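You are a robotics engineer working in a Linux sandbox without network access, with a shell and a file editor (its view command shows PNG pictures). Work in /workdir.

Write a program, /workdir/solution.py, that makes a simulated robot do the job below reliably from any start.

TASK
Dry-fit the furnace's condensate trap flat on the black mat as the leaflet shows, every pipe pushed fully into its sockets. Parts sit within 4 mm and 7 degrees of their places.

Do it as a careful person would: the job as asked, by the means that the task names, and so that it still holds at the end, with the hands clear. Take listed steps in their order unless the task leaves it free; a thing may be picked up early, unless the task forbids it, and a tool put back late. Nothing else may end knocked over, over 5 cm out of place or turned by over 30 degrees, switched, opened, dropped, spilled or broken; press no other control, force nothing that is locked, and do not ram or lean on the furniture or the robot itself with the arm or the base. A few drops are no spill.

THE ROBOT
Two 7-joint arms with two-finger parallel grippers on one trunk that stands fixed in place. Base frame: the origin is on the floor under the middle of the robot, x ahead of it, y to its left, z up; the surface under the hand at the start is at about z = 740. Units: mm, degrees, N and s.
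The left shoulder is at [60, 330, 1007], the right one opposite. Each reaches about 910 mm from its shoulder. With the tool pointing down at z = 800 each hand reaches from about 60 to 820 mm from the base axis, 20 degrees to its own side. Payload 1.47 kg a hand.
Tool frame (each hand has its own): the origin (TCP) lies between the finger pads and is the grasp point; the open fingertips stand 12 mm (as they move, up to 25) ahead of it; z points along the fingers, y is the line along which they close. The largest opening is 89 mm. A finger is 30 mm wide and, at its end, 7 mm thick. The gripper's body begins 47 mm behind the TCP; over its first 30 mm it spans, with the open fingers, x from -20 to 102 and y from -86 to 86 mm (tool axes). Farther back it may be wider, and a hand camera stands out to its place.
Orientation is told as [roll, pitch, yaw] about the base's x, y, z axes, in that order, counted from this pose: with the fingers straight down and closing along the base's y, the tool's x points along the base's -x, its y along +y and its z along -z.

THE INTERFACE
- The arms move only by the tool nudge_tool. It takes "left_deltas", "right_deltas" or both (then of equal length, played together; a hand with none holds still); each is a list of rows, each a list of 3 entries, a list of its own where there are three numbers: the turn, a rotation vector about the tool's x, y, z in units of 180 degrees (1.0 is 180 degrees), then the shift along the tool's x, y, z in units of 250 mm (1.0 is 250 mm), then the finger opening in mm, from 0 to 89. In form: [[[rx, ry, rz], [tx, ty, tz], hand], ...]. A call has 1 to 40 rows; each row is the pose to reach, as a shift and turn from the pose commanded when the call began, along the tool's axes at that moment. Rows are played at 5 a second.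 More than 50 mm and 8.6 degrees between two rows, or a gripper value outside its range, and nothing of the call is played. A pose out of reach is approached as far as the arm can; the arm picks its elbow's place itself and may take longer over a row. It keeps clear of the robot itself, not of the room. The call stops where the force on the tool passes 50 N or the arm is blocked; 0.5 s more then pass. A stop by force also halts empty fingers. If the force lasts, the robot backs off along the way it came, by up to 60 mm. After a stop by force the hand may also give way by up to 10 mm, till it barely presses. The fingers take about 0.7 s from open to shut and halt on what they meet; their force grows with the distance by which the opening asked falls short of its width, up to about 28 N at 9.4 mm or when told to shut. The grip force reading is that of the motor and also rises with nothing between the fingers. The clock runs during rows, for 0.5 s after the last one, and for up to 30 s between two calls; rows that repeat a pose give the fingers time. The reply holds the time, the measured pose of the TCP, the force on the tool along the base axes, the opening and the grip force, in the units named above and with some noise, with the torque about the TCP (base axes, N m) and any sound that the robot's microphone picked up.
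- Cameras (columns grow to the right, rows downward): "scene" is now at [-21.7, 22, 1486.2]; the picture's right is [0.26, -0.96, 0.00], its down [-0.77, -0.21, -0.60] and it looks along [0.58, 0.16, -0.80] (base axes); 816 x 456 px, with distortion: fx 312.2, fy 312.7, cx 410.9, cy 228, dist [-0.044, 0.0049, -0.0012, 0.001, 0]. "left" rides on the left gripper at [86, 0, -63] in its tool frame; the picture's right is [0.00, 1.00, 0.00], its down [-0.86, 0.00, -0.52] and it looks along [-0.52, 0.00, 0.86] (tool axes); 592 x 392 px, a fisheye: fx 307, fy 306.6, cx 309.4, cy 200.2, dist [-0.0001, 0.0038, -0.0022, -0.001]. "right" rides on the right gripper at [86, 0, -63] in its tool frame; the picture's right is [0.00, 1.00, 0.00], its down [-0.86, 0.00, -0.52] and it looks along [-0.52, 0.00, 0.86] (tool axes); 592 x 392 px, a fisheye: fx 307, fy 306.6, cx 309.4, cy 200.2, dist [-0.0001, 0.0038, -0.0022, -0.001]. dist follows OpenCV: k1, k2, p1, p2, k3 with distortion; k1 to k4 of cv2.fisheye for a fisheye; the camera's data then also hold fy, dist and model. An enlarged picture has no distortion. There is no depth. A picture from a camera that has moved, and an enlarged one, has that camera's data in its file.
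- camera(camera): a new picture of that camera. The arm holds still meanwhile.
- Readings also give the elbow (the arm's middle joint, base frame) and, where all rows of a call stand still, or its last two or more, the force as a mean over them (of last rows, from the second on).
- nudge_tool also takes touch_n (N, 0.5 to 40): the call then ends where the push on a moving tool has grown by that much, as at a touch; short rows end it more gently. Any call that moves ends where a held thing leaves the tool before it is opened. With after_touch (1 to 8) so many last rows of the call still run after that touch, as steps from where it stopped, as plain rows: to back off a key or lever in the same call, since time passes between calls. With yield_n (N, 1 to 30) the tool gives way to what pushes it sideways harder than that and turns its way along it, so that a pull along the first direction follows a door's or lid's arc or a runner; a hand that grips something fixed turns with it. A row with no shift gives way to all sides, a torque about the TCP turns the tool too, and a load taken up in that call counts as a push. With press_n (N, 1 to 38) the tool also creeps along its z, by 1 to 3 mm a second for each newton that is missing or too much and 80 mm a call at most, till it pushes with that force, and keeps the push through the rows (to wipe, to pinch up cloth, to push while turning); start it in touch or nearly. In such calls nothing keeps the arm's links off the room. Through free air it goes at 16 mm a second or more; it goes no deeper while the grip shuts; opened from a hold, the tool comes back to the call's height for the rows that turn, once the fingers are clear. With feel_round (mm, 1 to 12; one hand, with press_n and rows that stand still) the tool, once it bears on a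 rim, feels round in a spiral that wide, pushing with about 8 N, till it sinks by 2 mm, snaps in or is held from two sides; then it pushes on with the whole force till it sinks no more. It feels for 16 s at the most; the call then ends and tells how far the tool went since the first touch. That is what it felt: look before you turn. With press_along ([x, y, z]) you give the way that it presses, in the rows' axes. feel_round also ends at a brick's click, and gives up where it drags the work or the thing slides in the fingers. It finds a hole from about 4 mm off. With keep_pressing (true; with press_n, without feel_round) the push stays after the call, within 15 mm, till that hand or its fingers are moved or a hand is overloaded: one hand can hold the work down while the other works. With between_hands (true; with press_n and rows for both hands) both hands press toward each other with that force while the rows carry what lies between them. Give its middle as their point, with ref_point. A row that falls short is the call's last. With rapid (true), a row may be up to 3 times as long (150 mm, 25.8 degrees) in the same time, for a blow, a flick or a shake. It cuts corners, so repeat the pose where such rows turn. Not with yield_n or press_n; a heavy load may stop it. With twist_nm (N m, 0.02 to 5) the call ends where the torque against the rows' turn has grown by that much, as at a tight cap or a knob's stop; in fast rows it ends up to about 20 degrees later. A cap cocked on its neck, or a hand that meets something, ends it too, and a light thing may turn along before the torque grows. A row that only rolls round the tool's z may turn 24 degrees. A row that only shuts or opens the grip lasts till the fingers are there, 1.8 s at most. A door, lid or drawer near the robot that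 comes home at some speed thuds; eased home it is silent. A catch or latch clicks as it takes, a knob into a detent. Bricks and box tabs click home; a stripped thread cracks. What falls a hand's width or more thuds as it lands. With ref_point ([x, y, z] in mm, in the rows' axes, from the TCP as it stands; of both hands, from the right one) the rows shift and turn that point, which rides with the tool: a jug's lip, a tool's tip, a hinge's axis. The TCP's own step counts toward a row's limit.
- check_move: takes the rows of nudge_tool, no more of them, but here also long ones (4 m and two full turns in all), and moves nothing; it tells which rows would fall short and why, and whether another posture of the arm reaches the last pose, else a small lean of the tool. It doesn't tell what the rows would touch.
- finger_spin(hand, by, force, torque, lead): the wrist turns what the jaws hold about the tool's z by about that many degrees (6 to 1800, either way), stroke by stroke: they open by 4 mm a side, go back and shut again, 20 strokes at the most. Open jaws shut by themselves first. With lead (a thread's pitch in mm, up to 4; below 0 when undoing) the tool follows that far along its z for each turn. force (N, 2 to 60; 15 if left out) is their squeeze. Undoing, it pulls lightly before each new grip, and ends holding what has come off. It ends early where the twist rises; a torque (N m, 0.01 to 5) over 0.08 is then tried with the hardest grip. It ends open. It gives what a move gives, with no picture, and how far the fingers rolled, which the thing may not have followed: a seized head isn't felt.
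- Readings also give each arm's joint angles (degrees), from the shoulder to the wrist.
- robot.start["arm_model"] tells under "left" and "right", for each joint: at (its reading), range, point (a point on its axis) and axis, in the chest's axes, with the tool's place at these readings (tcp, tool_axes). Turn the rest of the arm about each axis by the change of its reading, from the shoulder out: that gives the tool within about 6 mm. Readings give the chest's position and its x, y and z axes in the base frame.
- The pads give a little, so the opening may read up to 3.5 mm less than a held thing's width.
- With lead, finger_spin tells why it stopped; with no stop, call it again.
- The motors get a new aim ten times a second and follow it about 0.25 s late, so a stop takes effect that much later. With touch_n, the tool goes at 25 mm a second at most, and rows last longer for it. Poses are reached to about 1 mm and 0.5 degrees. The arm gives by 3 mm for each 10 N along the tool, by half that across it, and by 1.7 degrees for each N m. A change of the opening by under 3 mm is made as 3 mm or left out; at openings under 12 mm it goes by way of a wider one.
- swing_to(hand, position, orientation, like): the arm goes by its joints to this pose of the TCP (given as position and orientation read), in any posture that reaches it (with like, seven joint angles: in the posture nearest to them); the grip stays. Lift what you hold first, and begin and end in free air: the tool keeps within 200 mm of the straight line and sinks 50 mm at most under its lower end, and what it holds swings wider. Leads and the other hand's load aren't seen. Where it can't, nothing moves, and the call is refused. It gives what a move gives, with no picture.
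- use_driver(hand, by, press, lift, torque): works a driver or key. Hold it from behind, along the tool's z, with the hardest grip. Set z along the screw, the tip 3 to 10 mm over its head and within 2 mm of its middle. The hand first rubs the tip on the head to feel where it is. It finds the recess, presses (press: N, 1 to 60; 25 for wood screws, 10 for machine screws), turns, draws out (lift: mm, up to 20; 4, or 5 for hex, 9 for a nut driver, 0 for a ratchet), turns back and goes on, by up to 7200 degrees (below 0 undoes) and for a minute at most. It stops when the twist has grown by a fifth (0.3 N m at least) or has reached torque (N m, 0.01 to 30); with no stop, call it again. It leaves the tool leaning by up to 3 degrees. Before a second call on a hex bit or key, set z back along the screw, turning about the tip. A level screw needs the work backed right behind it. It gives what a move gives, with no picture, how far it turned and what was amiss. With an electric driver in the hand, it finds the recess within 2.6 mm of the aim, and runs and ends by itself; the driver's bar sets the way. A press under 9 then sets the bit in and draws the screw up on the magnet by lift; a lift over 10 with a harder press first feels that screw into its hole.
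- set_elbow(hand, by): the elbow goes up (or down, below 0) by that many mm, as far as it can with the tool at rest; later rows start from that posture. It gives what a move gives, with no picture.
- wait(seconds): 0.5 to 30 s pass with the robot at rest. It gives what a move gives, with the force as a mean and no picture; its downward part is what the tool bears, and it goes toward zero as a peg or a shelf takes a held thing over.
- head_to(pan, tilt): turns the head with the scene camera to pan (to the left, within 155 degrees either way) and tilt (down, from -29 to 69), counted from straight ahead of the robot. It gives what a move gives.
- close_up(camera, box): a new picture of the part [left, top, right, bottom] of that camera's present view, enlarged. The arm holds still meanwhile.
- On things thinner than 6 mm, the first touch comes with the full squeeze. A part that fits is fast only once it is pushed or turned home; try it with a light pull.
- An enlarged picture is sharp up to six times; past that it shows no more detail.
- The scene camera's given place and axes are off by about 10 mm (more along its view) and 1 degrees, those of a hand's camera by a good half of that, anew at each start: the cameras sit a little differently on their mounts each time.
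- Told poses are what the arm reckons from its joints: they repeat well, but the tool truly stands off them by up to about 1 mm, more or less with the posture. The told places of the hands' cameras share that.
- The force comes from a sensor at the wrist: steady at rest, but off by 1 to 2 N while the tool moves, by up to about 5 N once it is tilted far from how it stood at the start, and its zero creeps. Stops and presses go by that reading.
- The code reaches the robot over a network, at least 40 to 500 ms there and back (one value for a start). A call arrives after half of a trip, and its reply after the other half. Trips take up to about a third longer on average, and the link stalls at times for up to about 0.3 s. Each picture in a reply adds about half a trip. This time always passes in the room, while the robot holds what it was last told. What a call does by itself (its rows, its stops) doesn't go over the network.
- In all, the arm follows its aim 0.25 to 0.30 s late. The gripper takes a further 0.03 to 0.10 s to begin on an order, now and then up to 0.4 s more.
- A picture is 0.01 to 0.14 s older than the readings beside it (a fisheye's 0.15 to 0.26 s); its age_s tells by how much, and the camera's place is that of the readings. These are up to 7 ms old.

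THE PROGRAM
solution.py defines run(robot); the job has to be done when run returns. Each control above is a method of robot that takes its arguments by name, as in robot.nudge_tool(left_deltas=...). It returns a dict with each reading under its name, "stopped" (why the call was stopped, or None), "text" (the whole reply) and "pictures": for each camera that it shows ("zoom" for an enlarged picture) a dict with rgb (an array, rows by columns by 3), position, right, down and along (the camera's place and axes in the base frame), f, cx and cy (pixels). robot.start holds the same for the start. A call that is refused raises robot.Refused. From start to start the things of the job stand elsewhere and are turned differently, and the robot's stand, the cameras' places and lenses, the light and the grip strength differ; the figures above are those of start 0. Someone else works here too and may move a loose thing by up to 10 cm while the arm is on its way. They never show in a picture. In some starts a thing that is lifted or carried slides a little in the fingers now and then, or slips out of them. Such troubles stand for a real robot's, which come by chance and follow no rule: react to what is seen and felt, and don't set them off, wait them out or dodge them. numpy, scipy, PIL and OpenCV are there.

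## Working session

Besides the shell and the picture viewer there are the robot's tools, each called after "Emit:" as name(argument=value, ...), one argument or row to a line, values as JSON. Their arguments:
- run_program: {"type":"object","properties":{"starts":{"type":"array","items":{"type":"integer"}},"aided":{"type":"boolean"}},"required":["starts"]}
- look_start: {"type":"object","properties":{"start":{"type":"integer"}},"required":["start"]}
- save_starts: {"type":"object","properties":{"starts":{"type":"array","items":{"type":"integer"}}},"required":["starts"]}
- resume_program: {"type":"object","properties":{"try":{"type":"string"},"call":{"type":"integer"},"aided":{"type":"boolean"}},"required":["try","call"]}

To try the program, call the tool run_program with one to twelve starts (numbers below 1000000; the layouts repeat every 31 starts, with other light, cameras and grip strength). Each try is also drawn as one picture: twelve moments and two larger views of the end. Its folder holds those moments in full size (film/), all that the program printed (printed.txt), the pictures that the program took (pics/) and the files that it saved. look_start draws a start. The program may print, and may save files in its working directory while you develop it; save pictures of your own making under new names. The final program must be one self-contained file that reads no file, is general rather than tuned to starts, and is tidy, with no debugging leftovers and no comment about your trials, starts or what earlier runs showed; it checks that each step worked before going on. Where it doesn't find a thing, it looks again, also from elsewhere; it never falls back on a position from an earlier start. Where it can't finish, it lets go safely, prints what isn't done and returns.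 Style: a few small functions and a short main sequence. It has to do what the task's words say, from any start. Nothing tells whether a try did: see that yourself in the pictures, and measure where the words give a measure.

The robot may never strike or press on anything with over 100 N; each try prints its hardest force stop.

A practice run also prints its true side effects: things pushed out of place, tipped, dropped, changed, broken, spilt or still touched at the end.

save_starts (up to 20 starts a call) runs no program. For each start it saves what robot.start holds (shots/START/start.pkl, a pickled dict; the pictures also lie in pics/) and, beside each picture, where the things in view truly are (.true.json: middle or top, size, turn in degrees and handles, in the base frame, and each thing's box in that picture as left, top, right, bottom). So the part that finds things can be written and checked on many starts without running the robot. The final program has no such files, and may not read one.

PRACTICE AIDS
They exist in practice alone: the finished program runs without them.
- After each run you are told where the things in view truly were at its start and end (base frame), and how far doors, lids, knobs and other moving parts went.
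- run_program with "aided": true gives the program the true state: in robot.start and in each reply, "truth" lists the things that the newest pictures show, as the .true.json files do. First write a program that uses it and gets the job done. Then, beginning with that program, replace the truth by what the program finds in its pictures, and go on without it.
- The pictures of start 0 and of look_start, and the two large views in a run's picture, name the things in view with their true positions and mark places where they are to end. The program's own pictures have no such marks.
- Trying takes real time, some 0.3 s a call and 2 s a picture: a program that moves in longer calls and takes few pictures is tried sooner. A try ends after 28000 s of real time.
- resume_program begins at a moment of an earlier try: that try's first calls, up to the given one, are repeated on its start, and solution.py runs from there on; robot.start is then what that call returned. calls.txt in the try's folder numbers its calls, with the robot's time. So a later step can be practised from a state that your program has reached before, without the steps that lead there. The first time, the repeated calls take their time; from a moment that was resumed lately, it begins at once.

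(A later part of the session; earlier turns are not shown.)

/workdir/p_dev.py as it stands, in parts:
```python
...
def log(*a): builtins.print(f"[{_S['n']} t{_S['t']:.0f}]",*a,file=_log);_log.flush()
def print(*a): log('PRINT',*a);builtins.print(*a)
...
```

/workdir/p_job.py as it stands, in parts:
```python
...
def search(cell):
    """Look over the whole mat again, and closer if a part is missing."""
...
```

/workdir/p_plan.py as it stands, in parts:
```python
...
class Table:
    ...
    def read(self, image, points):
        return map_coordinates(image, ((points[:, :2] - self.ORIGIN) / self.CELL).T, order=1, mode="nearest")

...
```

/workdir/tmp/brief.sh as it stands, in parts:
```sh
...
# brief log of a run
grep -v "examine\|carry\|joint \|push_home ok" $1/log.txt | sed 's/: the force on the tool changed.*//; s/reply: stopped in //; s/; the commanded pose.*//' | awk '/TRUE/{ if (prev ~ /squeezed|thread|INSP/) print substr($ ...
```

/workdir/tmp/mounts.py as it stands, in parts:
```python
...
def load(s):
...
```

Emit:
run_program(
  starts=[2,4,10,14,6,15],
  aided=true,
)

```text
start 2: the program ran to its end; ended at 3014 s after 1154 calls; force stops 0; side effects: none; picture: runs/026_start2/film.png
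truly, at the start (base frame, mm): grey trap tee middle [514.0, -33.0, 757.0], turned -14.0 degrees; long drain pipe middle [459.0, 397.0, 753.0], turned -84.0 degrees; trap elbow middle [474.0, -154.0, 757.0], turned -118.0 degrees; short drain pipe middle [608.0, 244.0, 753.0], turned -105.0 degrees; trap elbow middle [606.0, -473.0, 757.0], turned 42.0 degrees; medium drain pipe middle [442.0, 347.0, 753.0], turned -87.0 degrees; white trap tee middle [606.0, -161.0, 757.0], turned -180.0 degrees; medium drain pipe middle [510.0, 154.0, 753.0], turned -104.0 degrees; short drain pipe middle [503.0, 238.0, 753.0], turned -99.0 degrees; hose barb middle [583.0, -387.0, 757.0], turned -56.0 degrees; short drain pipe middle [670.0, 354.0, 753.0], turned -98.0 degrees; cleanout cap middle [589.0, -308.0, 757.0], turned -104.0 degrees; short drain pipe middle [749.0, 222.0, 753.0], turned 7.0 degrees; threaded adapter middle [516.0, -255.0, 757.0], turned -94.0 degrees
truly, at the end (base frame, mm):

start 4: the program ran to its end; ended at 2179 s after 907 calls; force stops 0; side effects: none; picture: runs/026_start4/film.png
truly, at the start (base frame, mm): grey trap tee middle [737.0, -203.0, 757.0], turned 149.0 degrees; long drain pipe middle [412.0, 459.0, 753.0], turned -93.0 degrees; trap elbow middle [694.0, -33.0, 757.0], turned -100.0 degrees; short drain pipe middle [574.0, 338.0, 753.0], turned -97.0 degrees; trap elbow middle [525.0, -138.0, 757.0], turned 97.0 degrees; medium drain pipe middle [492.0, 402.0, 753.0], turned -103.0 degrees; white trap tee middle [593.0, 101.0, 757.0], turned 74.0 degrees; medium drain pipe middle [571.0, 263.0, 753.0], turned -63.0 degrees; short drain pipe middle [610.0, 394.0, 753.0], turned -108.0 degrees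; hose barb middle [442.0, -297.0, 757.0], turned -108.0 degrees; short drain pipe middle [708.0, 481.0, 753.0], turned -108.0 degrees; cleanout cap middle [612.0, -159.0, 757.0], turned -89.0 degrees; short drain pipe middle [662.0, 311.0, 753.0], turned 12.0 degrees; threaded adapter middle [522.0, -209.0, 757.0], turned -118.0 degrees
truly, at the end (base frame, mm): grey trap tee middle [737.0, -203.0, 757.0], turned 149.0 degrees; long drain pipe middle [412.0, 459.0, 753.0], turned -93.0 degrees; trap elbow middle [672.0, -46.0, 757.0], turned 34.0 degrees; short drain pipe middle [574.0, 338.0, 753.0], turned -97.0 degrees; trap elbow middle [563.0, -171.0, 759.0], turned 21.0 degrees; medium drain pipe middle [492.0, 402.0, 753.0], turned -103.0 degrees; white trap tee middle [593.0, 101.0, 757.0], turned 74.0 degrees; medium drain pipe middle [571.0, 263.0, 753.0], turned -63.0 degrees; short drain pipe middle [610.0, 394.0, 753.0], turned -108.0 degrees; hose barb middle [519.0, 61.0, 757.0], turned 97.0 degrees; short drain pipe middle [708.0, 481.0, 753.0], turned -108.0 degrees; cleanout cap middle [485.0, 144.0, 757.0], turned -112.0 degrees; short drain pipe middle [662.0, 311.0, 753.0], turned 12.0 degrees; threaded adapter middle [563.0, -221.0, 762.0], turned 18.0 degrees

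start 10: the program ran to its end; ended at 2701 s after 1045 calls; force stops 0; side effects: none; picture: runs/026_start10/film.png
truly, at the start (base frame, mm): grey trap tee middle [391.0, -100.0, 757.0], turned -76.0 degrees; long drain pipe middle [504.0, 359.0, 753.0], turned -77.0 degrees; trap elbow middle [583.0, -227.0, 757.0], turned -15.0 degrees; short drain pipe middle [606.0, 67.0, 753.0], turned -88.0 degrees; trap elbow middle [446.0, -244.0, 757.0], turned -146.0 degrees; medium drain pipe middle [404.0, 236.0, 753.0], turned -89.0 degrees; white trap tee middle [495.0, -65.0, 757.0], turned 77.0 degrees; medium drain pipe middle [435.0, 91.0, 753.0], turned -92.0 degrees; short drain pipe middle [607.0, 259.0, 753.0], turned -55.0 degrees; hose barb middle [454.0, -393.0, 757.0], turned -89.0 degrees; short drain pipe middle [508.0, 203.0, 753.0], turned -118.0 degrees; cleanout cap middle [639.0, -296.0, 757.0], turned -68.0 degrees; short drain pipe middle [643.0, 178.0, 753.0], turned 2.0 degrees; threaded adapter middle [740.0, -388.0, 757.0], turned -112.0 degrees
truly, at the end (base frame, mm): grey trap tee middle [380.0, -97.0, 757.0], turned -65.0 degrees; long drain pipe middle [504.0, 359.0, 753.0], turned -77.0 degrees; trap elbow middle [634.0, -232.0, 757.0], turned -2.0 degrees; short drain pipe middle [606.0, 66.0, 753.0], turned -86.0 degrees; trap elbow middle [509.0, -212.0, 757.0], turned 65.0 degrees; medium drain pipe middle [404.0, 236.0, 753.0], turned -89.0 degrees; white trap tee middle [496.0, -66.0, 757.0], turned 76.0 degrees; medium drain pipe middle [435.0, 91.0, 753.0], turned -92.0 degrees; short drain pipe middle [607.0, 259.0, 753.0], turned -55.0 degrees; hose barb middle [529.0, 40.0, 757.0], turned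 129.0 degrees; short drain pipe middle [507.0, 204.0, 753.0], turned -117.0 degrees; cleanout cap middle [596.0, -115.0, 757.0], turned 97.0 degrees; short drain pipe middle [643.0, 178.0, 753.0], turned 2.0 degrees; threaded adapter middle [719.0, -396.0, 762.0], turned -5.0 degrees

start 14: the program ran to its end; ended at 2336 s after 960 calls; force stops 1, the hardest at 59 N; side effects: none; picture: runs/026_start14/film.png
truly, at the start (base frame, mm): grey trap tee middle [587.0, 56.0, 757.0], turned -96.0 degrees; long drain pipe middle [417.0, 380.0, 753.0], turned -93.0 degrees; trap elbow middle [478.0, 83.0, 757.0], turned 140.0 degrees; short drain pipe middle [499.0, 165.0, 753.0], turned -104.0 degrees; trap elbow middle [602.0, -146.0, 757.0], turned 103.0 degrees; medium drain pipe middle [422.0, 298.0, 753.0], turned -91.0 degrees; white trap tee middle [594.0, -28.0, 757.0], turned 114.0 degrees; medium drain pipe middle [360.0, 233.0, 753.0], turned -112.0 degrees; short drain pipe middle [558.0, 273.0, 753.0], turned -79.0 degrees; hose barb middle [449.0, -328.0, 757.0], turned -54.0 degrees; short drain pipe middle [609.0, 411.0, 753.0], turned -89.0 degrees; cleanout cap middle [526.0, -162.0, 757.0], turned -54.0 degrees; short drain pipe middle [614.0, 173.0, 753.0], turned 7.0 degrees; threaded adapter middle [539.0, -260.0, 757.0], turned -91.0 degrees
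truly, at the end (base frame, mm): grey trap tee middle [587.0, 56.0, 757.0], turned -96.0 degrees; long drain pipe middle [417.0, 380.0, 753.0], turned -93.0 degrees; trap elbow middle [491.0, 115.0, 757.0], turned 30.0 degrees; short drain pipe middle [518.0, 232.0, 753.0], turned -105.0 degrees; trap elbow middle [571.0, -175.0, 759.0], turned -104.0 degrees; medium drain pipe middle [422.0, 298.0, 753.0], turned -91.0 degrees; white trap tee middle [594.0, -28.0, 757.0], turned 114.0 degrees; medium drain pipe middle [360.0, 233.0, 753.0], turned -112.0 degrees; short drain pipe middle [558.0, 273.0, 753.0], turned -79.0 degrees; hose barb middle [444.0, -160.0, 757.0], turned 121.0 degrees; short drain pipe middle [609.0, 411.0, 753.0], turned -89.0 degrees; cleanout cap middle [430.0, 93.0, 757.0], turned 79.0 degrees; short drain pipe middle [614.0, 173.0, 753.0], turned 7.0 degrees; threaded adapter middle [520.0, -273.0, 762.0], turned 7.0 degrees

start 6: the program ran to its end; ended at 2751 s after 1059 calls; force stops 0; side effects: none; picture: runs/026_start6/film.png
truly, at the start (base frame, mm): grey trap tee middle [606.0, 114.0, 757.0], turned -166.0 degrees; long drain pipe middle [502.0, 404.0, 753.0], turned -85.0 degrees; trap elbow middle [434.0, -71.0, 757.0], turned -51.0 degrees; short drain pipe middle [637.0, 192.0, 753.0], turned -98.0 degrees; trap elbow middle [695.0, -199.0, 757.0], turned -49.0 degrees; medium drain pipe middle [457.0, 319.0, 753.0], turned -85.0 degrees; white trap tee middle [454.0, 68.0, 757.0], turned -133.0 degrees; medium drain pipe middle [465.0, 257.0, 753.0], turned -103.0 degrees; short drain pipe middle [592.0, 292.0, 753.0], turned -66.0 degrees; hose barb middle [605.0, -357.0, 757.0], turned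 -84.0 degrees; short drain pipe middle [672.0, 321.0, 753.0], turned -87.0 degrees; cleanout cap middle [537.0, -146.0, 757.0], turned -73.0 degrees; short drain pipe middle [715.0, 227.0, 753.0], turned -4.0 degrees; threaded adapter middle [580.0, -245.0, 757.0], turned -60.0 degrees
truly, at the end (base frame, mm):

start 15: the program ran to its end; ended at 2057 s after 790 calls; force stops 0; side effects: none; picture: runs/026_start15/film.png
truly, at the start (base frame, mm): grey trap tee middle [492.0, 213.0, 757.0], turned 115.0 degrees; long drain pipe middle [516.0, 530.0, 753.0], turned -96.0 degrees; trap elbow middle [513.0, -97.0, 757.0], turned -4.0 degrees; short drain pipe middle [631.0, 248.0, 753.0], turned -91.0 degrees; trap elbow middle [459.0, -262.0, 757.0], turned -106.0 degrees; medium drain pipe middle [475.0, 444.0, 753.0], turned -55.0 degrees; white trap tee middle [470.0, 5.0, 757.0], turned 71.0 degrees; medium drain pipe middle [487.0, 319.0, 753.0], turned -93.0 degrees; short drain pipe middle [619.0, 326.0, 753.0], turned -63.0 degrees; hose barb middle [556.0, -333.0, 757.0], turned -98.0 degrees; short drain pipe middle [583.0, 463.0, 753.0], turned -90.0 degrees; cleanout cap middle [636.0, -99.0, 757.0], turned -129.0 degrees; short drain pipe middle [769.0, 344.0, 753.0], turned 17.0 degrees; threaded adapter middle [612.0, -297.0, 757.0], turned -86.0 degrees
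truly, at the end (base frame, mm): grey trap tee middle [492.0, 213.0, 757.0], turned 115.0 degrees; long drain pipe middle [516.0, 530.0, 753.0], turned -96.0 degrees; trap elbow middle [519.0, -149.0, 757.0], turned -62.0 degrees; short drain pipe middle [631.0, 248.0, 753.0], turned -91.0 degrees; trap elbow middle [543.0, -344.0, 757.0], turned 72.0 degrees; medium drain pipe middle [475.0, 444.0, 753.0], turned -55.0 degrees; white trap tee middle [470.0, 6.0, 757.0], turned 69.0 degrees; medium drain pipe middle [487.0, 319.0, 753.0], turned -93.0 degrees; short drain pipe middle [619.0, 326.0, 753.0], turned -63.0 degrees; hose barb middle [490.0, -85.0, 756.0], turned -122.0 degrees; short drain pipe middle [583.0, 463.0, 753.0], turned -90.0 degrees; cleanout cap middle [462.0, -69.0, 757.0], turned -93.0 degrees; short drain pipe middle [769.0, 344.0, 753.0], turned 17.0 degrees; threaded adapter middle [592.0, -337.0, 762.0], turned -1.0 degrees; leaflet middle [833.0, 49.0, 873.0], turned -75.0 degrees
```

```bash
cd /workdir && for s in 2 4 6 10 14 15; do echo == $s; grep "DROP\|RESULT\|TOPPLE\|SHOVE\|EXP\|RIGHTED\|MISSING\|Error" runs/026_start$s/log.txt | sed 's/np.float64//g; s/\.0//g' | cut -c1-120 | awk '{printf "%s\n",$0}' | head -48; done | head -150
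```

```text
== 2
[43 t155] EXP trouble the cap has moved
[71 t240]  TOPPLE r [ 529.8 -318.9] 160 [('cleanout cap', [530, -319, 752], 0)]
[94 t291] DROP barb ([442, -235, 757], 90) [('barb', 0, (1)), ('adapter', 0, (1))]
[96 t295] RESULT barb ([442, -235, 757], 90)
[98 t300]  TOPPLE r [ 628.  -465.9] 4 [('trap elbow', [606, -473, 757], 0)]
[108 t320] DROP elbow ([621, -469, 761], 61) []
[137 t403]  TOPPLE r [ 622.2 -468.8] 362 [('trap elbow', [621, -469, 761], 61)]
[140 t412] EXP trouble the right hand did not get a grip
[173 t501]  TOPPLE r [ 624.5 -466.2] 350 [('trap elbow', [624, -468, 761], 61)]
[192 t545] DROP cap ([583, -78, 752], 180) []
[225 t639]  TOPPLE r [ 621.7 -464.9] 336 [('trap elbow', [621, -467, 762], 90)]
[237 t666]  TOPPLE r [ 631.2 -469.4] 245 [('trap elbow', [639, -470, 762], 90)]
[238 t668] EXP trouble the right hand did not reach its goal
[270 t762]  TOPPLE r [ 630.9 -469.4] 253 [('trap elbow', [639, -470, 762], 90)]
[285 t789]  TOPPLE r [ 644.3 -473.5] 249 [('trap elbow', [653, -475, 762], 90)]
[298 t814]  TOPPLE r [ 656.2 -477.7] 256 [('trap elbow', [665, -479, 762], 90)]
[316 t847]  TOPPLE r [ 668.6 -483.6] 248 [('trap elbow', [677, -484, 762], 90)]
[331 t880]  TOPPLE r [ 672.1 -484.8] 254 [('trap elbow', [681, -487, 762], 90)]
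[334 t887]  TOPPLE r [ 448.  -223.8] 4 [('hose barb', [442, -235, 757], 90)]
[344 t908] DROP barb ([428, -255, 756], 70) [('barb', 20, (0.96))]
[375 t1005]  TOPPLE r [ 672.  -484.8] 261 [('trap elbow', [681, -487, 762], 90)]
[389 t1036]  TOPPLE r [ 675.9 -487.8] 258 [('trap elbow', [685, -489, 762], 90)]
[390 t1038] EXP trouble the right hand did not reach its goal
[422 t1134]  TOPPLE r [ 515.5 -264.9] 4 [('threaded adapter', [516, -255, 757], 90)]
[436 t1166] DROP adapter None []
[464 t1253]  TOPPLE r [ 672.9 -486.3] 284 []
[478 t1284]  TOPPLE r [ 681.9 -488.7] 252 []
[479 t1287] EXP trouble the right hand did not reach its goal
[519 t1401]  TOPPLE r [ 456.4 -166.8] 4 []
[532 t1426] DROP elbow None []
[564 t1523]  TOPPLE r [ 678.9 -487.7] 277 []
[578 t1555]  TOPPLE r [ 685.8 -491.2] 250 []
[579 t1557] EXP trouble the right hand did not reach its goal
[617 t1668] EXP trouble the cap has moved
[649 t1763]  TOPPLE r [ 683.9 -490.3] 273 []
[677 t1824] DROP barb None [('barb', 20, (0.95)), ('cap', 0, (0.69))]
[731 t1960] RIGHTED 0
[731 t1960] RESULT barb None
[733 t1966]  TOPPLE r [ 726.6 -459.5] 4 []
[743 t1990] DROP elbow None []
[782 t2098] RESULT elbow None
[784 t2103]  TOPPLE r [583.8 -77.9] 160 []
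[797 t2135]  TOPPLE r [ 462.5 -158.1] 166 []
[820 t2187] EXP trouble the right hand did not reach its goal
[875 t2327] DROP barb None [('barb', 20, (0.96))]
[930 t2461] RIGHTED 0
[930 t2461] RESULT barb None
[933 t2469]  TOPPLE r [ 829.4 -452.3] 4 []
== 4
[54 t159] DROP cap ([592, -131, 757], 90) []
[56 t162] RESULT cap ([592, -131, 757], 90)
[58 t166]  SHOVE barb [ 446.1 -285.3  252. ]
[76 t202] DROP barb ([494, 49, 756], 70) [('barb', 20, (0.96))]
[96 t239] RIGHTED 0
[96 t239] RESULT barb ([493, 50, 757], 90)
[98 t244]  TOPPLE r [ 533.5 -115.7] 4 [('trap elbow', [525, -138, 757], 0)]
[108 t265] DROP elbow ([514, -108, 757], 0) [('elbow', 0, (1))]
[110 t268] RESULT elbow ([514, -108, 757], 0)
[121 t286] EXP trouble the right hand did not reach its goal
[163 t393] DROP barb ([478, -278, 757], 90) [('barb', 0, (1))]
[165 t396] RESULT barb ([478, -278, 757], 90)
[167 t400]  TOPPLE r [ 517.  -218.5] 4 [('threaded adapter', [522, -209, 757], 90)]
[177 t419] DROP adapter ([563, -221, 762], 180) []
[211 t507] EXP trouble the adapter is not where it was
[242 t589]  TOPPLE r [680.9 -50.5] 4 [('trap elbow', [694, -33, 757], 0)]
[253 t614] DROP elbow ([674, -58, 761], 61) []
[282 t692]  TOPPLE r [669.8 -56.5] 274 [('trap elbow', [674, -58, 761], 61)]
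[286 t702] EXP trouble the right hand did not get a grip
[316 t779]  TOPPLE r [670.3 -55.1] 274 [('trap elbow', [674, -57, 761], 61)]
[336 t815] DROP cap ([438, 13, 757], 90) []
[361 t887]  TOPPLE r [668.3 -76.2] 351 [('trap elbow', [667, -77, 761], 119)]
[364 t898] EXP trouble the right hand did not get a grip
[391 t975]  TOPPLE r [668.1 -76.1] 337 [('trap elbow', [667, -77, 761], 119)]
[410 t1012] DROP barb ([519, 171, 757], 90) [('barb', 0, (1))]
[443 t1097] RESULT barb ([519, 171, 757], 90)
[445 t1101]  TOPPLE r [ 534.3 -117. ] 4 [('trap elbow', [514, -108, 757], 0)]
[456 t1120] DROP elbow ([546, -110, 757], 0) [('elbow', 0, (1))]
[491 t1212] RESULT elbow ([546, -110, 757], 0)
[504 t1241] DROP cap ([477, 11, 752], 180) []
[539 t1337]  TOPPLE l [476.8   9.8] 160 [('cleanout cap', [477, 11, 752], 180)]
[550 t1356]  TOPPLE l [456.5  33. ] 82 [('cleanout cap', [451, 37, 752], 0)]
[560 t1378] RESULT cap ([452, 39, 757], 90)
[573 t1399] DROP barb ([423, -227, 756], 70) [('barb', 20, (1))]
[625 t1519] RIGHTED 0
[625 t1519] RESULT barb ([422, -228, 757], 90)
[629 t1528]  TOPPLE r [ 565.9 -119.8] 4 [('trap elbow', [546, -110, 757], 0)]
[640 t1547] DROP elbow ([557, -128, 761], 61) []
[672 t1633]  TOPPLE r [ 556.3 -126.3] 348 [('trap elbow', [557, -128, 761], 61)]
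[677 t1644] EXP trouble the right hand did not get a grip
[712 t1734]  TOPPLE r [ 552.4 -119.1] 321 [('trap elbow', [559, -123, 761], 61)]
[722 t1756]  TOPPLE r [ 549.  -128.2] 179 [('trap elbow', [558, -113, 761], 61)]
[759 t1825] DROP cap ([523, 146, 752], 0) []
[786 t1901]  TOPPLE l [525.3 145.1] 131 [('cleanout cap', [523, 146, 752], 0)]
[812 t1953] RESULT cap ([485, 144, 757], 90)
[826 t1976] DROP barb ([519, 61, 757], 90) [('barb', 0, (1))]
[866 t2078] RESULT barb ([519, 61, 757], 90)
[866 t2078] MISSING adapter
== 6
[51 t170] DROP cap ([501, -127, 752], 0) []
[77 t253]  TOPPLE r [ 498.9 -127. ] 167 [('cleanout cap', [501, -127, 752], 0)]
[93 t287] RESULT cap ([490, -161, 757], 90)
[95 t293]  TOPPLE r [ 603.5 -345.2] 4 [('hose barb', [605, -357, 757], 90)]
[105 t314] DROP barb ([612, -343, 756], 70) [('barb', 20, (0.95))]
[126 t350] RIGHTED 20
[144 t380] RIGHTED 0
[144 t380] RESULT barb ([605, -347, 757], 90)
[146 t386]  TOPPLE r [ 700.4 -220.7] 4 [('trap elbow', [695, -199, 757], 0)]
[158 t413] DROP elbow ([744, -214, 762], 90) []
[184 t493]  TOPPLE r [ 732.  -208.6] 286 [('trap elbow', [744, -214, 762], 90)]
[200 t528]  TOPPLE r [ 741.4 -269.8] 228 [('trap elbow', [749, -268, 762], 90)]
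[202 t536] EXP trouble the right hand met something on its way down
[240 t637] DROP cap ([576, -148, 752], 0) []
[265 t717]  TOPPLE r [ 573.8 -147.5] 165 [('cleanout cap', [576, -148, 752], 0)]
[277 t740] RESULT cap ([573, -165, 757], 90)
[279 t744]  TOPPLE r [ 614.9 -346.1] 4 [('hose barb', [605, -347, 757], 90)]
[292 t770] DROP barb ([623, -350, 756], 70) [('barb', 20, (0.99))]
[312 t803] RIGHTED 0
[312 t803] RESULT barb ([622, -353, 757], 90)
[314 t810]  TOPPLE r [ 584.5 -253.9] 4 [('threaded adapter', [580, -245, 757], 90)]
[326 t834] DROP adapter ([573, -256, 762], 180) []
[358 t927] EXP trouble the adapter is not where it was
[387 t1014]  TOPPLE r [ 733.8 -309.5] 4 [('trap elbow', [753, -297, 757], 180)]
[401 t1046] DROP elbow ([727, -315, 761], 119) []
[431 t1135]  TOPPLE r [ 726.2 -312.7] 344 [('trap elbow', [727, -315, 761], 119)]
[438 t1152] EXP trouble the right hand did not get a grip
[481 t1265] DROP cap ([511, -25, 757], 90) [('cap', 0, (1))]
[510 t1354] RESULT cap ([511, -25, 757], 90)
[512 t1359]  SHOVE barb [ 632.6 -354.5  168.3]
[529 t1395] DROP barb ([480, 147, 756], 70) [('barb', 20, (0.97))]
[580 t1525] RIGHTED 20
[602 t1569] RIGHTED 20
[624 t1612] RIGHTED 0
[624 t1612] RESULT barb ([463, 162, 757], 90)
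[626 t1619]  TOPPLE r [439.  -92.7] 4 [('trap elbow', [434, -71, 757], 0)]
[638 t1646] DROP elbow ([495, -19, 757], 180) []
[664 t1728]  TOPPLE l [527.9   0.8] 102 [('trap elbow', [495, -19, 757], 180), ('cleanout cap', [525, 0, 752], 0)]
[689 t1786] RESULT elbow ([495, -19, 757], 180)
[705 t1821] DROP cap ([552, -392, 757], 90) []
[735 t1907] RESULT cap ([552, -392, 757], 90)
[738 t1914]  TOPPLE l [473.9 153.7] 4 [('hose barb', [463, 162, 757], 90)]
[748 t1935] DROP barb ([509, 148, 756], 70) [('barb', 20, (1))]
[794 t2053] RIGHTED 0
[794 t2053] RESULT barb ([510, 150, 757], 90)
[797 t2063]  TOPPLE r [512.8 -31.7] 4 [('trap elbow', [495, -19, 757], 180)]
[807 t2088] DROP elbow ([581, 23, 757], 0) []
[837 t2183] RESULT elbow ([581, 23, 757], 0)
== 10
[44 t158] EXP trouble the cap has moved
[77 t253]  TOPPLE r [ 547.  -297.3] 161 [('cleanout cap', [549, -296, 752], 0)]
```

```bash
cd /workdir && for s in 10 14 15; do echo == $s; grep "DROP\|TOPPLE\|SHOVE\|EXP\|RIGHTED\|Error" runs/026_start$s/log.txt | grep -v "\] 4 \[" | sed 's/np.float64//g; s/\.0//g; s/ t[0-9]*\]/]/; s/trap //; s/cleanout //; s/threaded //' | cut -c1-100 | head -36; done; echo; grep -h "has moved\|not where" runs/02[1-4]_*/log.txt | cut -c1-100
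```

```text
== 10
[44] EXP trouble the cap has moved
[77]  TOPPLE r [ 547.  -297.3] 161 [('cap', [549, -296, 752], 0)]
[90]  SHOVE barb [ 453.1 -381.4  271.4]
[107] DROP barb None []
[140]  TOPPLE r [ 432.5 -354.3] 83 []
[169] RIGHTED 0
[172] EXP trouble the right hand did not reach its goal
[209] DROP cap ([621, -16, 757], 90) [('cap', 0, (0.96))]
[224] DROP barb ([477, -107, 756], 70) []
[228]  SHOVE barb [ 465.9 -104.2  339.9]
[238]  SHOVE barb [420.1 -90.  326.1]
[259] EXP trouble the right hand met something on its way down
[300] DROP adapter ([719, -396, 762], 0) []
[342] EXP trouble the adapter is not where it was
[391] DROP elbow ([509, -212, 757], 180) []
[433]  SHOVE cap [620.5 -14.6 518.1]
[450] DROP cap ([540, 154, 752], 180) []
[477]  TOPPLE l [540.4 154.5] 157 [('cap', [540, 154, 752], 180)]
[490]  TOPPLE l [666.8  27.8] 90 [('cap', [660, 26, 752], 0)]
[534] DROP barb ([487, 32, 756], 70) [('barb', 20, (0.99))]
[592] RIGHTED 20
[604] EXP trouble the left hand met something on its way down
[655] DROP elbow ([607, -230, 757], 0) [('elbow', 0, (1))]
[707] DROP cap ([568, 96, 757], 91) [('cap', 0, (0.93))]
[763] DROP barb ([532, 34, 757], 90) [('barb', 0, (0.99))]
[818] DROP elbow ([634, -232, 757], 0) [('elbow', 0, (1))]
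[861]  SHOVE cap [568.1  96.6 213.3]
[879] DROP cap ([596, -115, 757], 90) [('cap', 0, (1))]
[933] DROP barb ([523, 37, 756], 70) [('barb', 20, (0.99))]
[990] RIGHTED 20
[1006] RIGHTED 0
== 14
[52] DROP cap ([334, -40, 757], 90) []
[66] DROP barb ([425, -198, 756], 70) [('barb', 20, (0.92))]
[84] RIGHTED 20
[102] RIGHTED 0
[104]  SHOVE elbow [491.8  83.9 139.7]
[118] EXP trouble the left hand was stopped: stopped in row 8 (right hand): the force on the tool pa
[160] DROP cap ([477, -77, 752], 0) []
[189]  TOPPLE r [475.7 -77.2] 158 [('cap', [477, -77, 752], 0)]
[205] EXP trouble the right hand did not reach its goal
[242] DROP adapter ([520, -273, 762], 0) []
[278] EXP trouble the adapter is not where it was
[312] EXP trouble the left hand did not reach its goal
[358] DROP cap ([482, -265, 757], 90) [('cap', 0, (0.89))]
[400] DROP barb ([516, 10, 756], 70) [('barb', 20, (0.95))]
[453] RIGHTED 0
[467] DROP elbow ([491, 115, 757], 180) []
[516] DROP cap ([440, -255, 752], 180) []
[550]  TOPPLE r [ 438.7 -255.4] 155 [('cap', [440, -255, 752], 180)]
[560]  TOPPLE r [ 404.2 -261.3] 169 [('cap', [406, -261, 752], 0)]
[562] EXP trouble the right hand met something on its way down
[597]  TOPPLE r [ 404.8 -261.4] 156 [('cap', [406, -261, 752], 0)]
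[630] DROP barb ([429, -159, 757], 90) [('barb', 0, (0.95))]
[680] DROP elbow ([600, -164, 761], 61) []
[713]  TOPPLE r [ 598.9 -162.5] 356 [('elbow', [600, -164, 761], 61)]
[719] EXP trouble the right hand did not get a grip
[755]  TOPPLE r [ 602.8 -159.8] 346 [('elbow', [603, -160, 761], 61)]
[761]  SHOVE cap [ 396.5 -266.    12.5]
[767]  TOPPLE r [ 457.2 -261.6] 157 [('cap', [458, -261, 752], 0)]
[793] DROP cap ([430, 93, 757], 90) [('cap', 0, (0.91))]
[828]  SHOVE barb [ 433.8 -149.8  243.2]
[852] DROP barb ([468, -149, 764], 180) []
[885]  TOPPLE r [ 472.4 -153.2] 76 [('hose barb', [468, -149, 764], 180)]
[924] RIGHTED 0
[928] EXP trouble the adapter is not where it was
== 15
[51] DROP cap ([593, 128, 752], 0) []
[80]  TOPPLE l [592.5 128.9] 163 [('cap', [593, 128, 752], 0)]
[107] DROP barb ([493, -181, 756], 70) [('barb', 20, (0.99))]
[125] RIGHTED 20
[141] RIGHTED 20
[152] EXP trouble the right hand was stopped: stopped in row 2 (right hand): the held thing left the
[189] DROP elbow ([435, -285, 761], 61) []
[218]  TOPPLE r [ 435.  -284.1] 350 [('elbow', [435, -285, 761], 61)]
[221] EXP trouble the right hand did not get a grip
[251]  TOPPLE r [ 439.4 -282.4] 363 [('elbow', [439, -282, 761], 61)]
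[271] DROP cap ([570, -264, 757], 90) []
[312] DROP barb ([524, -4, 756], 70) [('barb', 20, (0.95))]
[320]  SHOVE barb [527.5   7.9 254.5]
[339] EXP trouble the left hand met something on its way down
[377] DROP adapter ([592, -338, 762], 0) []
[417] EXP trouble the adapter is not where it was
[455]  SHOVE elbow [ 503.9 -358.7   53.1]
[465] EXP trouble the right hand met something on its way down
[517] DROP cap ([551, 118, 757], 90) [('cap', 0, (0.89))]
[562] EXP trouble the barb has moved
[612] DROP elbow ([526, -116, 761], 61) []
[645]  TOPPLE r [ 525.3 -115.4] 358 [('elbow', [526, -116, 761], 61)]
[648] EXP trouble the right hand did not get a grip
[702] DROP cap ([462, -64, 757], 90) [('cap', 0, (1))]
[735]  TOPPLE r [ 530.3 -113.2] 327 [('elbow', [531, -113, 761], 61)]
[739] EXP trouble the right hand did not get a grip
[773]  TOPPLE r [ 533.8 -112.2] 322 [('elbow', [534, -110, 761], 61)]
[779]  SHOVE barb [516.2 -36.7 215.6]
AttributeError: 'NoneType' object has no attribute 'hand'

[1494 t3039] TROUBLE in measure the barb was not where it had been
[1494 t3039] PRINT Not done: the barb was not where it had been. Parts that are not fitted: 1.
[356 t812] TROUBLE in examine the elbow is not where it was
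[428 t1005] TROUBLE in examine the elbow is not where it was
[428 t1005] PRINT Not done: the elbow is not where it was. Parts that are not fitted: 10.
[251 t572] TROUBLE in measure the short pipe was not where it had been
[116 t321] TROUBLE in join the trap was not where it had been
[390 t861] TROUBLE in measure the elbow was not where it had been
[1031 t2072] TROUBLE in faults the trap was not where it had been
[1080 t2185] TROUBLE in examine the cap is not where it was
[1548 t3252] TROUBLE in examine the grey tee is not where it was
[1548 t3252] PRINT Not done: the grey tee is not where it was. Parts that are not fitted: 14.
[1137 t2317] TROUBLE in measure the barb was not where it had been
[439 t901] TROUBLE in measure the white tee was not where it had been
```

```bash
cd /workdir && awk '$1>=236 && $1<=239' runs/026_start2/trace.txt | cut -c1-75,150-260; awk '$1>=119 && $1<=122' runs/026_start4/trace.txt | cut -c1-75,150-260; grep -n "reply" runs/026_start14/log.txt | cut -c1-220 | head; grep -h "reply" runs/026_start2/log.txt | cut -c1-220 | head -5
```

```text
236 665.9 r 6 [599.0, -470.3, 853.9] [0.1, 15.2, -179.8] F [0.8, 0.1, 0.0] ] [-0.2, 0.2, -0.3] q [-51, 56, 66, 82, 123, -61, -159]
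237 camera
238 668.3 r 5 [613.4, -469.4, 837.6] [-0.3, 0.7, 176.0] F [0.5, 0.5, 0.0] M] [-0.2, 0.3, -0.3] q [-27, 75, 63, 35, 121, -87, -173]
239 669.8 r 2 [613.2, -469.6, 837.7] [-0.3, 0.7, 175.9] F [0.5, 0.1, -0.2] 9] [0.1, 0.2, -0.5] q [-27, 75, 63, 35, 121, -87, -172]
119 282.0 r 2 [591.8, -129.7, 767.4] [0.1, -0.3, 161.4] F [-0.3, 0.2, 0.6] 7] [-0.1, -0.1, 0.0] q [5, 80, 64, 41, 117, -81, -120]
120 283.2 r 3 [590.7, -130.1, 811.2] [-0.1, 0.2, 161.4] F [0.3, 0.0, -0.5]  [-0.1, -0.2, 0.2] q [4, 76, 65, 43, 118, -84, -119]
121 286.2 r 19 [522.3, -178.3, 812.5] [0.1, 0.2, -116.8] F [0.0, -0.4, -0.4 [-0.1, -0.2, 0.2] q [-23, 87, 95, 90, 93, -95, -175]
122 287.5 l 2 [380.1, 420.5, 998.3] [0.1, 0.2, 179.7] F [0.0, -0.1, 0.2] M 0.1, 0.0, -0.1] q [-14, -28, -1, 138, 0, 70, -16]
27:[118 t293]   reply: stops so far: 1, the hardest at 59 N / stopped in row 8 (right hand): the force on the tool passed its limit at 59 N (the readings are from after the stop) (hand on the other arm); the commanded po
30:[119 t295]   reply: stops so far: 1, the hardest at 59 N
31:[120 t296]   reply: stops so far: 1, the hardest at 59 N
32:[121 t298]   reply: stops so far: 1, the hardest at 59 N
33:[123 t301]   reply: stops so far: 1, the hardest at 59 N
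34:[124 t304]   reply: stops so far: 1, the hardest at 59 N
36:[125 t308]   reply: stops so far: 1, the hardest at 59 N
37:[127 t311]   reply: stops so far: 1, the hardest at 59 N
38:[129 t316]   reply: stops so far: 1, the hardest at 59 N
39:[131 t320]   reply: stops so far: 1, the hardest at 59 N
[104 t314]   reply: stopped in row 2 (right hand): the force on the tool changed by as much as was asked; the commanded pose now lies on the row's line, as far along as the tool got
[231 t657]   reply: stopped in row 2 (right hand): the force on the tool changed by as much as was asked; the commanded pose now lies on the row's line, as far along as the tool got
[238 t668]   reply: right hand out of reach, approached as far as the arm can: row 3 (row 3: joint 7 at its end (1 is at the shoulder); short by 10.0 mm and 7.0 degrees)
[325 t871]   reply: stopped in row 2 (right hand): the force on the tool changed by as much as was asked; the commanded pose now lies on the row's line, as far along as the tool got
[332 t883]   reply: right hand out of reach, approached as far as the arm can: row 5 (row 5: joint 7 at its end (1 is at the shoulder); short by 3.0 mm and 6.0 degrees)
```

```bash
cd /workdir && cat > tmp/moved.py <<'E'
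import pickle,glob,re,numpy as np
for f in sorted(glob.glob('/workdir/runs/02[1-9]_*/log.txt')+glob.glob('/workdir/runs/03*/log.txt')):
    L=[l for l in open(f) if 'TROUBLE' in l and ('has moved' in l or 'not where' in l)]
    if not L: continue
    try: V=pickle.load(open(f.replace('log.txt','views.pkl'),'rb'))
    except Exception: continue
    for l in L:
        n=int(l[1:].split()[0]);m=re.search(r'the (\w+)( \w+)? (has|was|is)',l);k=m.group(1)
        if k=='trap': continue
        def st(vs):
            for v in vs:
                T=[(t['centre'],t['tilt'],t['yaw']) for t in v['truth'] or [] if k in t['name']]
                if T: return T
        print(f.split('/')[3],n,k,'| before',st([v for v in V[::-1] if v['n']<n-1]),'| after',st([v for v in V if v['n']>n]))
E
python tmp/moved.py | sed 's/\.0//g' | cut -c1-230; awk '$1>=116 && $1<=118' runs/026_start14/trace.txt | cut -c1-200; for a in "2 139" "4 285" "14 718" "15 220" "15 647"; do set -- $a; awk -v n=$2 '$1==n+1' runs/026_start$1/trace.txt | cut -c1-120; done
```

```text
021_start2 1494 barb | before [([527, -163, 756], 72, -90)] | after None
021_start4 356 elbow | before [([385, 43, 757], 0, -93), ([521, -150, 761], 61, 59)] | after [([385, 43, 757], 0, -93), ([521, -150, 761], 61, 59)]
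021_start4 428 elbow | before [([385, 43, 757], 0, -93), ([521, -150, 761], 61, 59)] | after None
021_start5 251 short | before [([356, -31, 753], 90, -180), ([547, 258, 753], 90, -74), ([637, 423, 753], 90, -111), ([548, 349, 753], 90, -26)] | after [([321, -114, 753], 90, 154), ([547, 258, 753], 90, -74), ([637, 423, 753], 9
023_start8 390 elbow | before [([386, -65, 757], 0, -2), ([388, 39, 757], 0, -92)] | after [([392, -141, 757], 0, 5), ([389, 38, 757], 0, -91)]
023_start8 1080 cap | before [([614, 52, 757], 90, -89)] | after [([614, 52, 757], 90, -89)]
023_start8 1548 grey | before [([655, 180, 757], 0, 88)] | after None
024_start14 1137 barb | before [([478, -149, 756], 72, -29)] | after [([478, -149, 756], 72, -29)]
024_start7 439 white | before [([628, -59, 757], 0, -90)] | after [([670, -117, 757], 0, -104)]
026_start10 342 adapter | before [([719, -396, 762], 0, -5)] | after [([719, -396, 762], 0, -5)]
026_start14 278 adapter | before [([520, -273, 762], 0, 7)] | after [([520, -273, 762], 0, 7)]
026_start14 928 adapter | before [([520, -273, 762], 0, 7)] | after [([520, -273, 762], 0, 7)]
026_start15 417 adapter | before [([592, -338, 762], 0, -1)] | after [([592, -338, 762], 0, -1)]
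026_start4 211 adapter | before [([563, -221, 762], 180, 16)] | after [([563, -221, 762], 180, 16)]
026_start6 358 adapter | before [([573, -256, 762], 180, 9)] | after [([573, -256, 762], 180, 9)]
026_start6 1031 adapter | before [([565, -218, 757], 90, 15)] | after None
116 289.4 r 18 [409.9, 105.7, 852.4] [0.1, 14.7, -179.7] F [-0.2, -0.3, -0.4] M [0.04, -0.05, 0.01] o 88.7 0.1 | [378.6, 418.6, 1001.3] [-0.4, 0.1, -179.8] [0.0, 0.0, -0.1] q [20, 24, 37, 113, -39, 45
117 camera
118 293.4 l 8 [435.9, 165.7, 839.4] [4.6, -15.1, 131.9] F [0.2, 0.4, 1.8] M [-0.03, -0.05, -0.02] o 57.2 0.0 | [404.1, 46.8, 804.1] [0.9, 11.7, 178.4] [1.6, -2.7, -0.3] q [-38, 26, 67, 123, -26, 66, -
140 411.7 r 2 [622.0, -461.7, 770.5] [-0.2, -20.1, -80.1] F [-0.2, -0.8, 0.3] M [0.12, -0.03, 0.02] o 38.4 27.5 | [380.5
286 701.7 r 2 [666.0, -51.8, 770.6] [-0.2, -20.2, -39.6] F [0.1, 0.1, 0.4] M [0.01, 0.03, -0.01] o 37.6 27.8 | [380.0, 4
719 1768.7 r 2 [597.2, -155.1, 770.6] [0.1, -19.8, -49.9] F [-0.6, -0.3, -0.8] M [0.0, -0.13, 0.04] o 38.4 28.1 | [381.6
221 584.5 r 2 [434.1, -276.7, 770.0] [0.2, -20.0, -59.7] F [0.6, 0.0, 0.3] M [0.02, 0.09, -0.02] o 38.4 27.6 | [381.0, 4
648 1680.5 r 2 [533.8, -117.4, 770.3] [-0.1, -19.6, 140.0] F [-0.5, -0.4, 2.1] M [-0.03, -0.15, -0.01] o 38.4 27.6 | [37
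```

```bash
cd /workdir && cat > tmp/right.py <<'E'
import re,glob,sys,numpy as np
for d in sorted(glob.glob('/workdir/runs/%s_*'%sys.argv[1])):
    L=open(d+'/log.txt').read().split('\n');T={int(l.split()[0]):l for l in open(d+'/trace.txt')}
    for i,l in enumerate(L):
        if ' carry' in l and 'barb' in l:
            A=[np.array(x.split(),float) for x in re.findall(r'\[([-\d\. ]+)\]',l[l.index('barb'):])]
            if A[0][4]==A[1][4]: continue
            n=int(l[1:].split()[0]);nx=next((m for m in L[i+1:] if ' examine' in m or 'TROUBLE' in m),'')
            e=int(nx[1:].split()[0]);rows=[T[k] for k in range(n,e) if k in T and ' o ' in T[k]]
            held=[r for r in rows if float(r.split(' o ')[1].split()[1])>15]
            if not held: continue
            f=lambda r:(re.findall(r'\[([^\]]+)\]',r)[0].split(',')[2],re.findall(r'F \[([^\]]+)\]',r)[0].split(',')[2],r.split(' o ')[1].split()[0])
            print(d[-7:],n,'lean',A[0][4],A[1][4],'z',A[1][2],'grip',f(held[0]),'place',f(held[-1]),len(held),'->','TIPPED' if 'pitch' in nx else 'level' if 'examine' in nx else nx[-40:])
E
python tmp/right.py 026
```

```text
start10 155 lean 0.0 20.0 z 770.6 grip (' 774.9', ' 0.1', '33.5') place (' 771.5', ' 1.8', '33.5') 5 -> level
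start10 246 lean 0.0 -20.0 z 770.6 grip (' 774.9', ' 0.4', '33.9') place (' 814.9', ' 0.3', '33.9') 4 -> right hand met something on its way down
start10 576 lean 0.0 20.0 z 770.6 grip (' 774.5', ' 0.6', '33.1') place (' 771.6', ' 0.5', '33.1') 5 -> TIPPED
start10 595 lean 0.0 20.0 z 770.6 grip (' 774.8', ' 0.9', '33.1') place (' 815.3', ' 0.0', '32.8') 4 ->  left hand met something on its way down
start10 976 lean 0.0 20.0 z 770.6 grip (' 774.8', ' 0.0', '33.1') place (' 771.6', ' 1.3', '32.8') 5 -> TIPPED
start10 992 lean 0.0 20.0 z 770.6 grip (' 774.4', ' -0.2', '33.5') place (' 771.0', ' 0.4', '33.5') 5 -> level
start14 70 lean 0.0 -20.0 z 770.6 grip (' 774.2', ' -0.2', '33.2') place (' 771.3', ' -0.7', '33.2') 6 -> TIPPED
start14 86 lean 0.0 -20.0 z 770.6 grip (' 774.2', ' -0.3', '33.2') place (' 770.9', ' -0.5', '33.2') 5 -> level
start14 435 lean 0.0 -20.0 z 770.6 grip (' 774.9', ' -0.2', '34.0') place (' 770.9', ' -0.5', '34.0') 6 -> level
start14 906 lean 0.0 20.0 z 770.6 grip (' 775.1', ' -0.6', '33.2') place (' 772.0', ' 3.9', '33.2') 9 -> level
start15 111 lean 0.0 -20.0 z 770.6 grip (' 774.9', ' 1.2', '32.6') place (' 771.2', ' 0.4', '32.6') 6 -> TIPPED
start15 127 lean 0.0 20.0 z 770.6 grip (' 774.1', ' 0.6', '32.6') place (' 771.0', ' 0.6', '32.6') 6 -> TIPPED
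start15 143 lean 0.0 -20.0 z 770.6 grip (' 774.6', ' 0.6', '33.7') place (' 817.6', ' -0.3', '33.7') 3 -> e commanded pose is now the measured one
start15 328 lean 0.0 20.0 z 770.6 grip (' 774.9', ' 0.2', '32.6') place (' 816.2', ' 0.8', '32.6') 4 ->  left hand met something on its way down
_start2 718 lean 0.0 20.0 z 770.6 grip (' 774.7', ' 0.1', '34.0') place (' 771.2', ' 0.5', '34.0') 5 -> level
_start2 914 lean 0.0 20.0 z 770.6 grip (' 774.8', ' -0.5', '33.5') place (' 771.0', ' -0.6', '33.5') 8 -> level
_start2 1067 lean -10.0 10.0 z 769.2 grip (' 772.1', ' -0.4', '33.2') place (' 770.1', ' -0.4', '33.2') 5 -> TIPPED
_start2 1083 lean -10.0 10.0 z 769.2 grip (' 772.8', ' 0.3', '33.2') place (' 770.7', ' 6.1', '33.2') 9 -> TIPPED
_start2 1102 lean -10.0 10.0 z 769.2 grip (' 772.0', ' -0.4', '33.5') place (' 770.2', ' -0.4', '33.5') 5 -> TIPPED
_start4 81 lean 0.0 -20.0 z 770.6 grip (' 774.6', ' 0.0', '34.0') place (' 770.9', ' 0.4', '34.0') 5 -> level
_start4 610 lean 0.0 20.0 z 770.6 grip (' 774.4', ' 0.2', '33.3') place (' 771.3', ' 4.0', '33.3') 5 -> level
_start6 109 lean 0.0 20.0 z 770.6 grip (' 774.8', ' -0.1', '33.5') place (' 771.8', ' 4.6', '33.5') 9 -> TIPPED
_start6 128 lean 0.0 20.0 z 770.6 grip (' 774.3', ' 0.1', '34.0') place (' 771.1', ' 0.2', '34.0') 7 -> level
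_start6 296 lean 0.0 20.0 z 770.6 grip (' 774.9', ' 0.8', '34.0') place (' 771.3', ' 0.2', '34.0') 7 -> level
_start6 563 lean 0.0 20.0 z 770.6 grip (' 774.5', ' 0.3', '33.5') place (' 771.5', ' 0.0', '33.5') 7 -> TIPPED
_start6 584 lean 0.0 20.0 z 770.6 grip (' 774.7', ' 0.4', '33.2') place (' 771.0', ' 0.1', '33.2') 7 -> TIPPED
_start6 606 lean 0.0 20.0 z 770.6 grip (' 774.1', ' 0.5', '34.0') place (' 770.6', ' 0.3', '34.0') 5 -> level
_start6 781 lean 0.0 20.0 z 770.6 grip (' 774.0', ' 0.5', '34.0') place (' 771.5', ' 0.1', '34.0') 5 -> level
_start6 938 lean 0.0 20.0 z 770.6 grip (' 774.8', ' 0.6', '32.8') place (' 771.1', ' 0.3', '32.8') 7 -> TIPPED
_start6 955 lean 0.0 20.0 z 770.6 grip (' 775.1', ' 0.6', '33.2') place (' 771.0', ' 0.5', '33.2') 7 -> TIPPED
_start6 972 lean 0.0 20.0 z 770.6 grip (' 775.0', ' 0.6', '33.2') place (' 771.2', ' 1.1', '33.2') 5 -> TIPPED
```

```bash
cd /workdir && for a in "10 254 260" "10 600 605" "15 335 340" "15 462 466" "14 561 563"; do set -- $a; echo "-- $a"; awk -v a=$2 -v b=$3 '$1>=a && $1<=b' runs/026_start$1/trace.txt | sed 's/ M \[[^]]*\]//; s/|.*//' | cut -c1-120; done; python - <<'E'
import re,glob,collections
C=collections.defaultdict(list)
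for d in sorted(glob.glob('/workdir/runs/024_*')):
    L=open(d+'/log.txt').read().split('\n');T={int(l.split()[0]):l for l in open(d+'/trace.txt')}
    for l in L:
        m=re.match(r'\[(\d+) \S+  carry \w (.*?) w (33|26) ',l)
        if m:
            n=int(m.group(1))
            for k in range(n,n+14):
                if k in T and ' o ' in T[k] and float(T[k].split(' o ')[1].split()[1])>15: C[m.group(2)].append(float(T[k].split(' o ')[1].split()[0]));break
for k,v in C.items(): print(k,sorted(v)[::max(1,len(v)//14)])
E
```

```text
-- 10 254 260
254 693.0 r 3 [431.9, -136.0, 774.9] [-0.2, 0.1, -171.4] F [-0.2, -0.3, 0.2] o 45.2 0.0 
255 694.4 r 2 [430.8, -135.9, 774.9] [-0.2, 0.1, -171.4] F [-0.4, -0.4, 0.4] o 33.9 28.3 
256 695.9 r 3 [432.2, -134.8, 819.2] [0.3, -0.1, -170.8] F [-0.1, -0.5, 0.1] o 33.9 27.6 
257 697.7 r 5 [448.1, -123.2, 817.8] [0.1, 10.1, -140.8] F [-0.2, -0.5, 0.0] o 33.9 27.7 
258 700.3 r 5 [463.2, -109.3, 814.9] [-0.1, 20.4, -110.4] F [0.1, -0.6, 0.3] o 33.9 27.4 
259 702.5 r 1 [465.2, -109.3, 794.5] [0.1, 20.1, -109.7] F [-0.3, -0.6, 0.2] o 33.9 27.5 
260 703.5 r 1 [463.8, -108.6, 811.5] [-0.4, 20.0, -109.9] F [-0.3, -0.5, 0.3] o 33.9 27.9 
-- 10 600 605
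600 1581.3 l 2 [481.2, 28.6, 774.8] [-0.1, -0.1, 25.8] F [1.2, 0.0, 0.9] o 33.1 28.2 
601 1582.7 l 3 [481.8, 27.8, 819.9] [-0.1, -0.1, 25.8] F [1.1, 0.1, -0.1] o 33.1 27.8 
602 1584.1 l 2 [478.6, 25.5, 817.6] [0.3, -9.9, 25.8] F [1.2, -0.2, 0.1] o 32.8 27.9 
603 1585.4 l 2 [475.1, 23.9, 815.3] [-0.3, -20.0, 26.4] F [0.8, 0.0, 0.0] o 32.8 28.4 
604 1588.0 l 1 [478.5, 20.2, 785.2] [-1.1, -20.1, 26.7] F [1.4, -0.4, 1.4] o 21.1 0.3 
605 1589.5 l 2 [478.3, 20.4, 785.0] [-1.0, -20.1, 26.6] F [1.3, 0.2, 0.4] o 34.3 0.1 
-- 15 335 340
335 866.9 l 2 [536.8, 53.6, 774.9] [0.4, 0.1, -98.4] F [0.1, 0.2, 0.2] o 32.6 28.4 
336 868.1 l 3 [536.8, 54.3, 818.6] [-0.1, 0.0, -99.0] F [-0.1, 0.2, -0.3] o 32.6 27.6 
337 869.6 l 4 [533.9, 32.4, 818.0] [0.1, -10.3, -124.6] F [0.5, 0.0, -0.1] o 32.6 27.9 
338 871.1 l 4 [530.3, 10.1, 816.2] [0.1, -20.2, -150.3] F [1.0, 0.0, 0.8] o 32.6 28.2 
339 873.6 l 2 [534.3, 10.1, 775.9] [0.5, -19.9, -150.8] F [1.8, 2.0, 9.6] o 32.6 27.5 
340 875.4 l 2 [534.4, 10.5, 775.7] [0.4, -19.8, -150.8] F [0.8, -0.4, 0.7] o 45.2 0.0 
-- 15 462 466
462 1203.6 r 7 [561.5, -331.2, 853.3] [0.1, 15.2, -179.9] F [0.5, 0.1, 0.8] o 88.7 0.2 
463 camera
464 1207.2 r 11 [560.6, -322.0, 815.5] [0.0, -20.1, -110.1] F [0.3, 0.3, 0.9] o 56.8 0.1 
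465 1209.2 r 1 [563.1, -324.5, 799.9] [1.2, -20.3, -110.8] F [-0.2, 0.3, 3.6] o 57.1 0.1 
466 1210.5 r 2 [563.1, -324.4, 798.8] [1.2, -20.3, -110.9] F [0.4, 0.1, 1.1] o 70.0 0.1 
-- 14 561 563
561 1380.9 r 13 [400.5, -254.1, 817.5] [-0.1, -17.3, -96.8] F [-0.5, -0.3, -0.6] o 57.6 0.0 
562 1382.0 r 2 [400.7, -254.6, 805.6] [0.8, -18.1, -95.7] F [-0.7, 0.0, -0.6] o 57.6 0.0 
563 1383.3 r 2 [400.6, -254.6, 805.6] [0.8, -18.1, -95.7] F [-0.6, -0.3, -0.7] o 70.5 0.0 
elbow [32.6, 32.7, 32.7, 32.7, 32.7, 32.7, 32.7, 32.8, 32.8, 32.8, 32.8, 32.8, 32.9, 32.9, 33.2, 33.3]
long pipe [25.8, 25.8, 25.9, 25.9, 25.9, 26.0, 26.0, 26.0, 26.0, 26.0, 26.1, 26.4]
short pipe [25.8, 25.8, 25.8, 25.9, 25.9, 25.9, 25.9, 26.0, 26.0, 26.0, 26.0, 26.0, 26.0, 26.0, 26.1, 26.1, 26.1]
barb [32.6, 32.7, 32.7, 32.7, 32.7, 32.7, 32.7, 32.7, 32.8, 32.8, 32.8, 32.8, 32.8, 32.9, 32.9, 33.7, 34.0]
adapter [32.6, 32.7, 32.7, 32.7, 32.7, 32.7, 32.7, 32.8, 32.8, 32.8, 32.8, 32.8, 32.9, 33.1]
medium pipe [25.8, 25.8, 25.8, 25.8, 25.9, 25.9, 25.9, 25.9, 25.9, 26.0, 26.0, 26.0, 26.0, 26.0, 26.0, 26.0, 26.1, 26.1, 26.1, 26.1, 26.4, 26.4, 26.5, 26.5]
cap [33.1, 33.2, 33.2, 33.2, 33.3, 33.3, 33.3, 33.5, 33.5, 33.5, 33.6, 33.6, 33.6, 33.6]
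```

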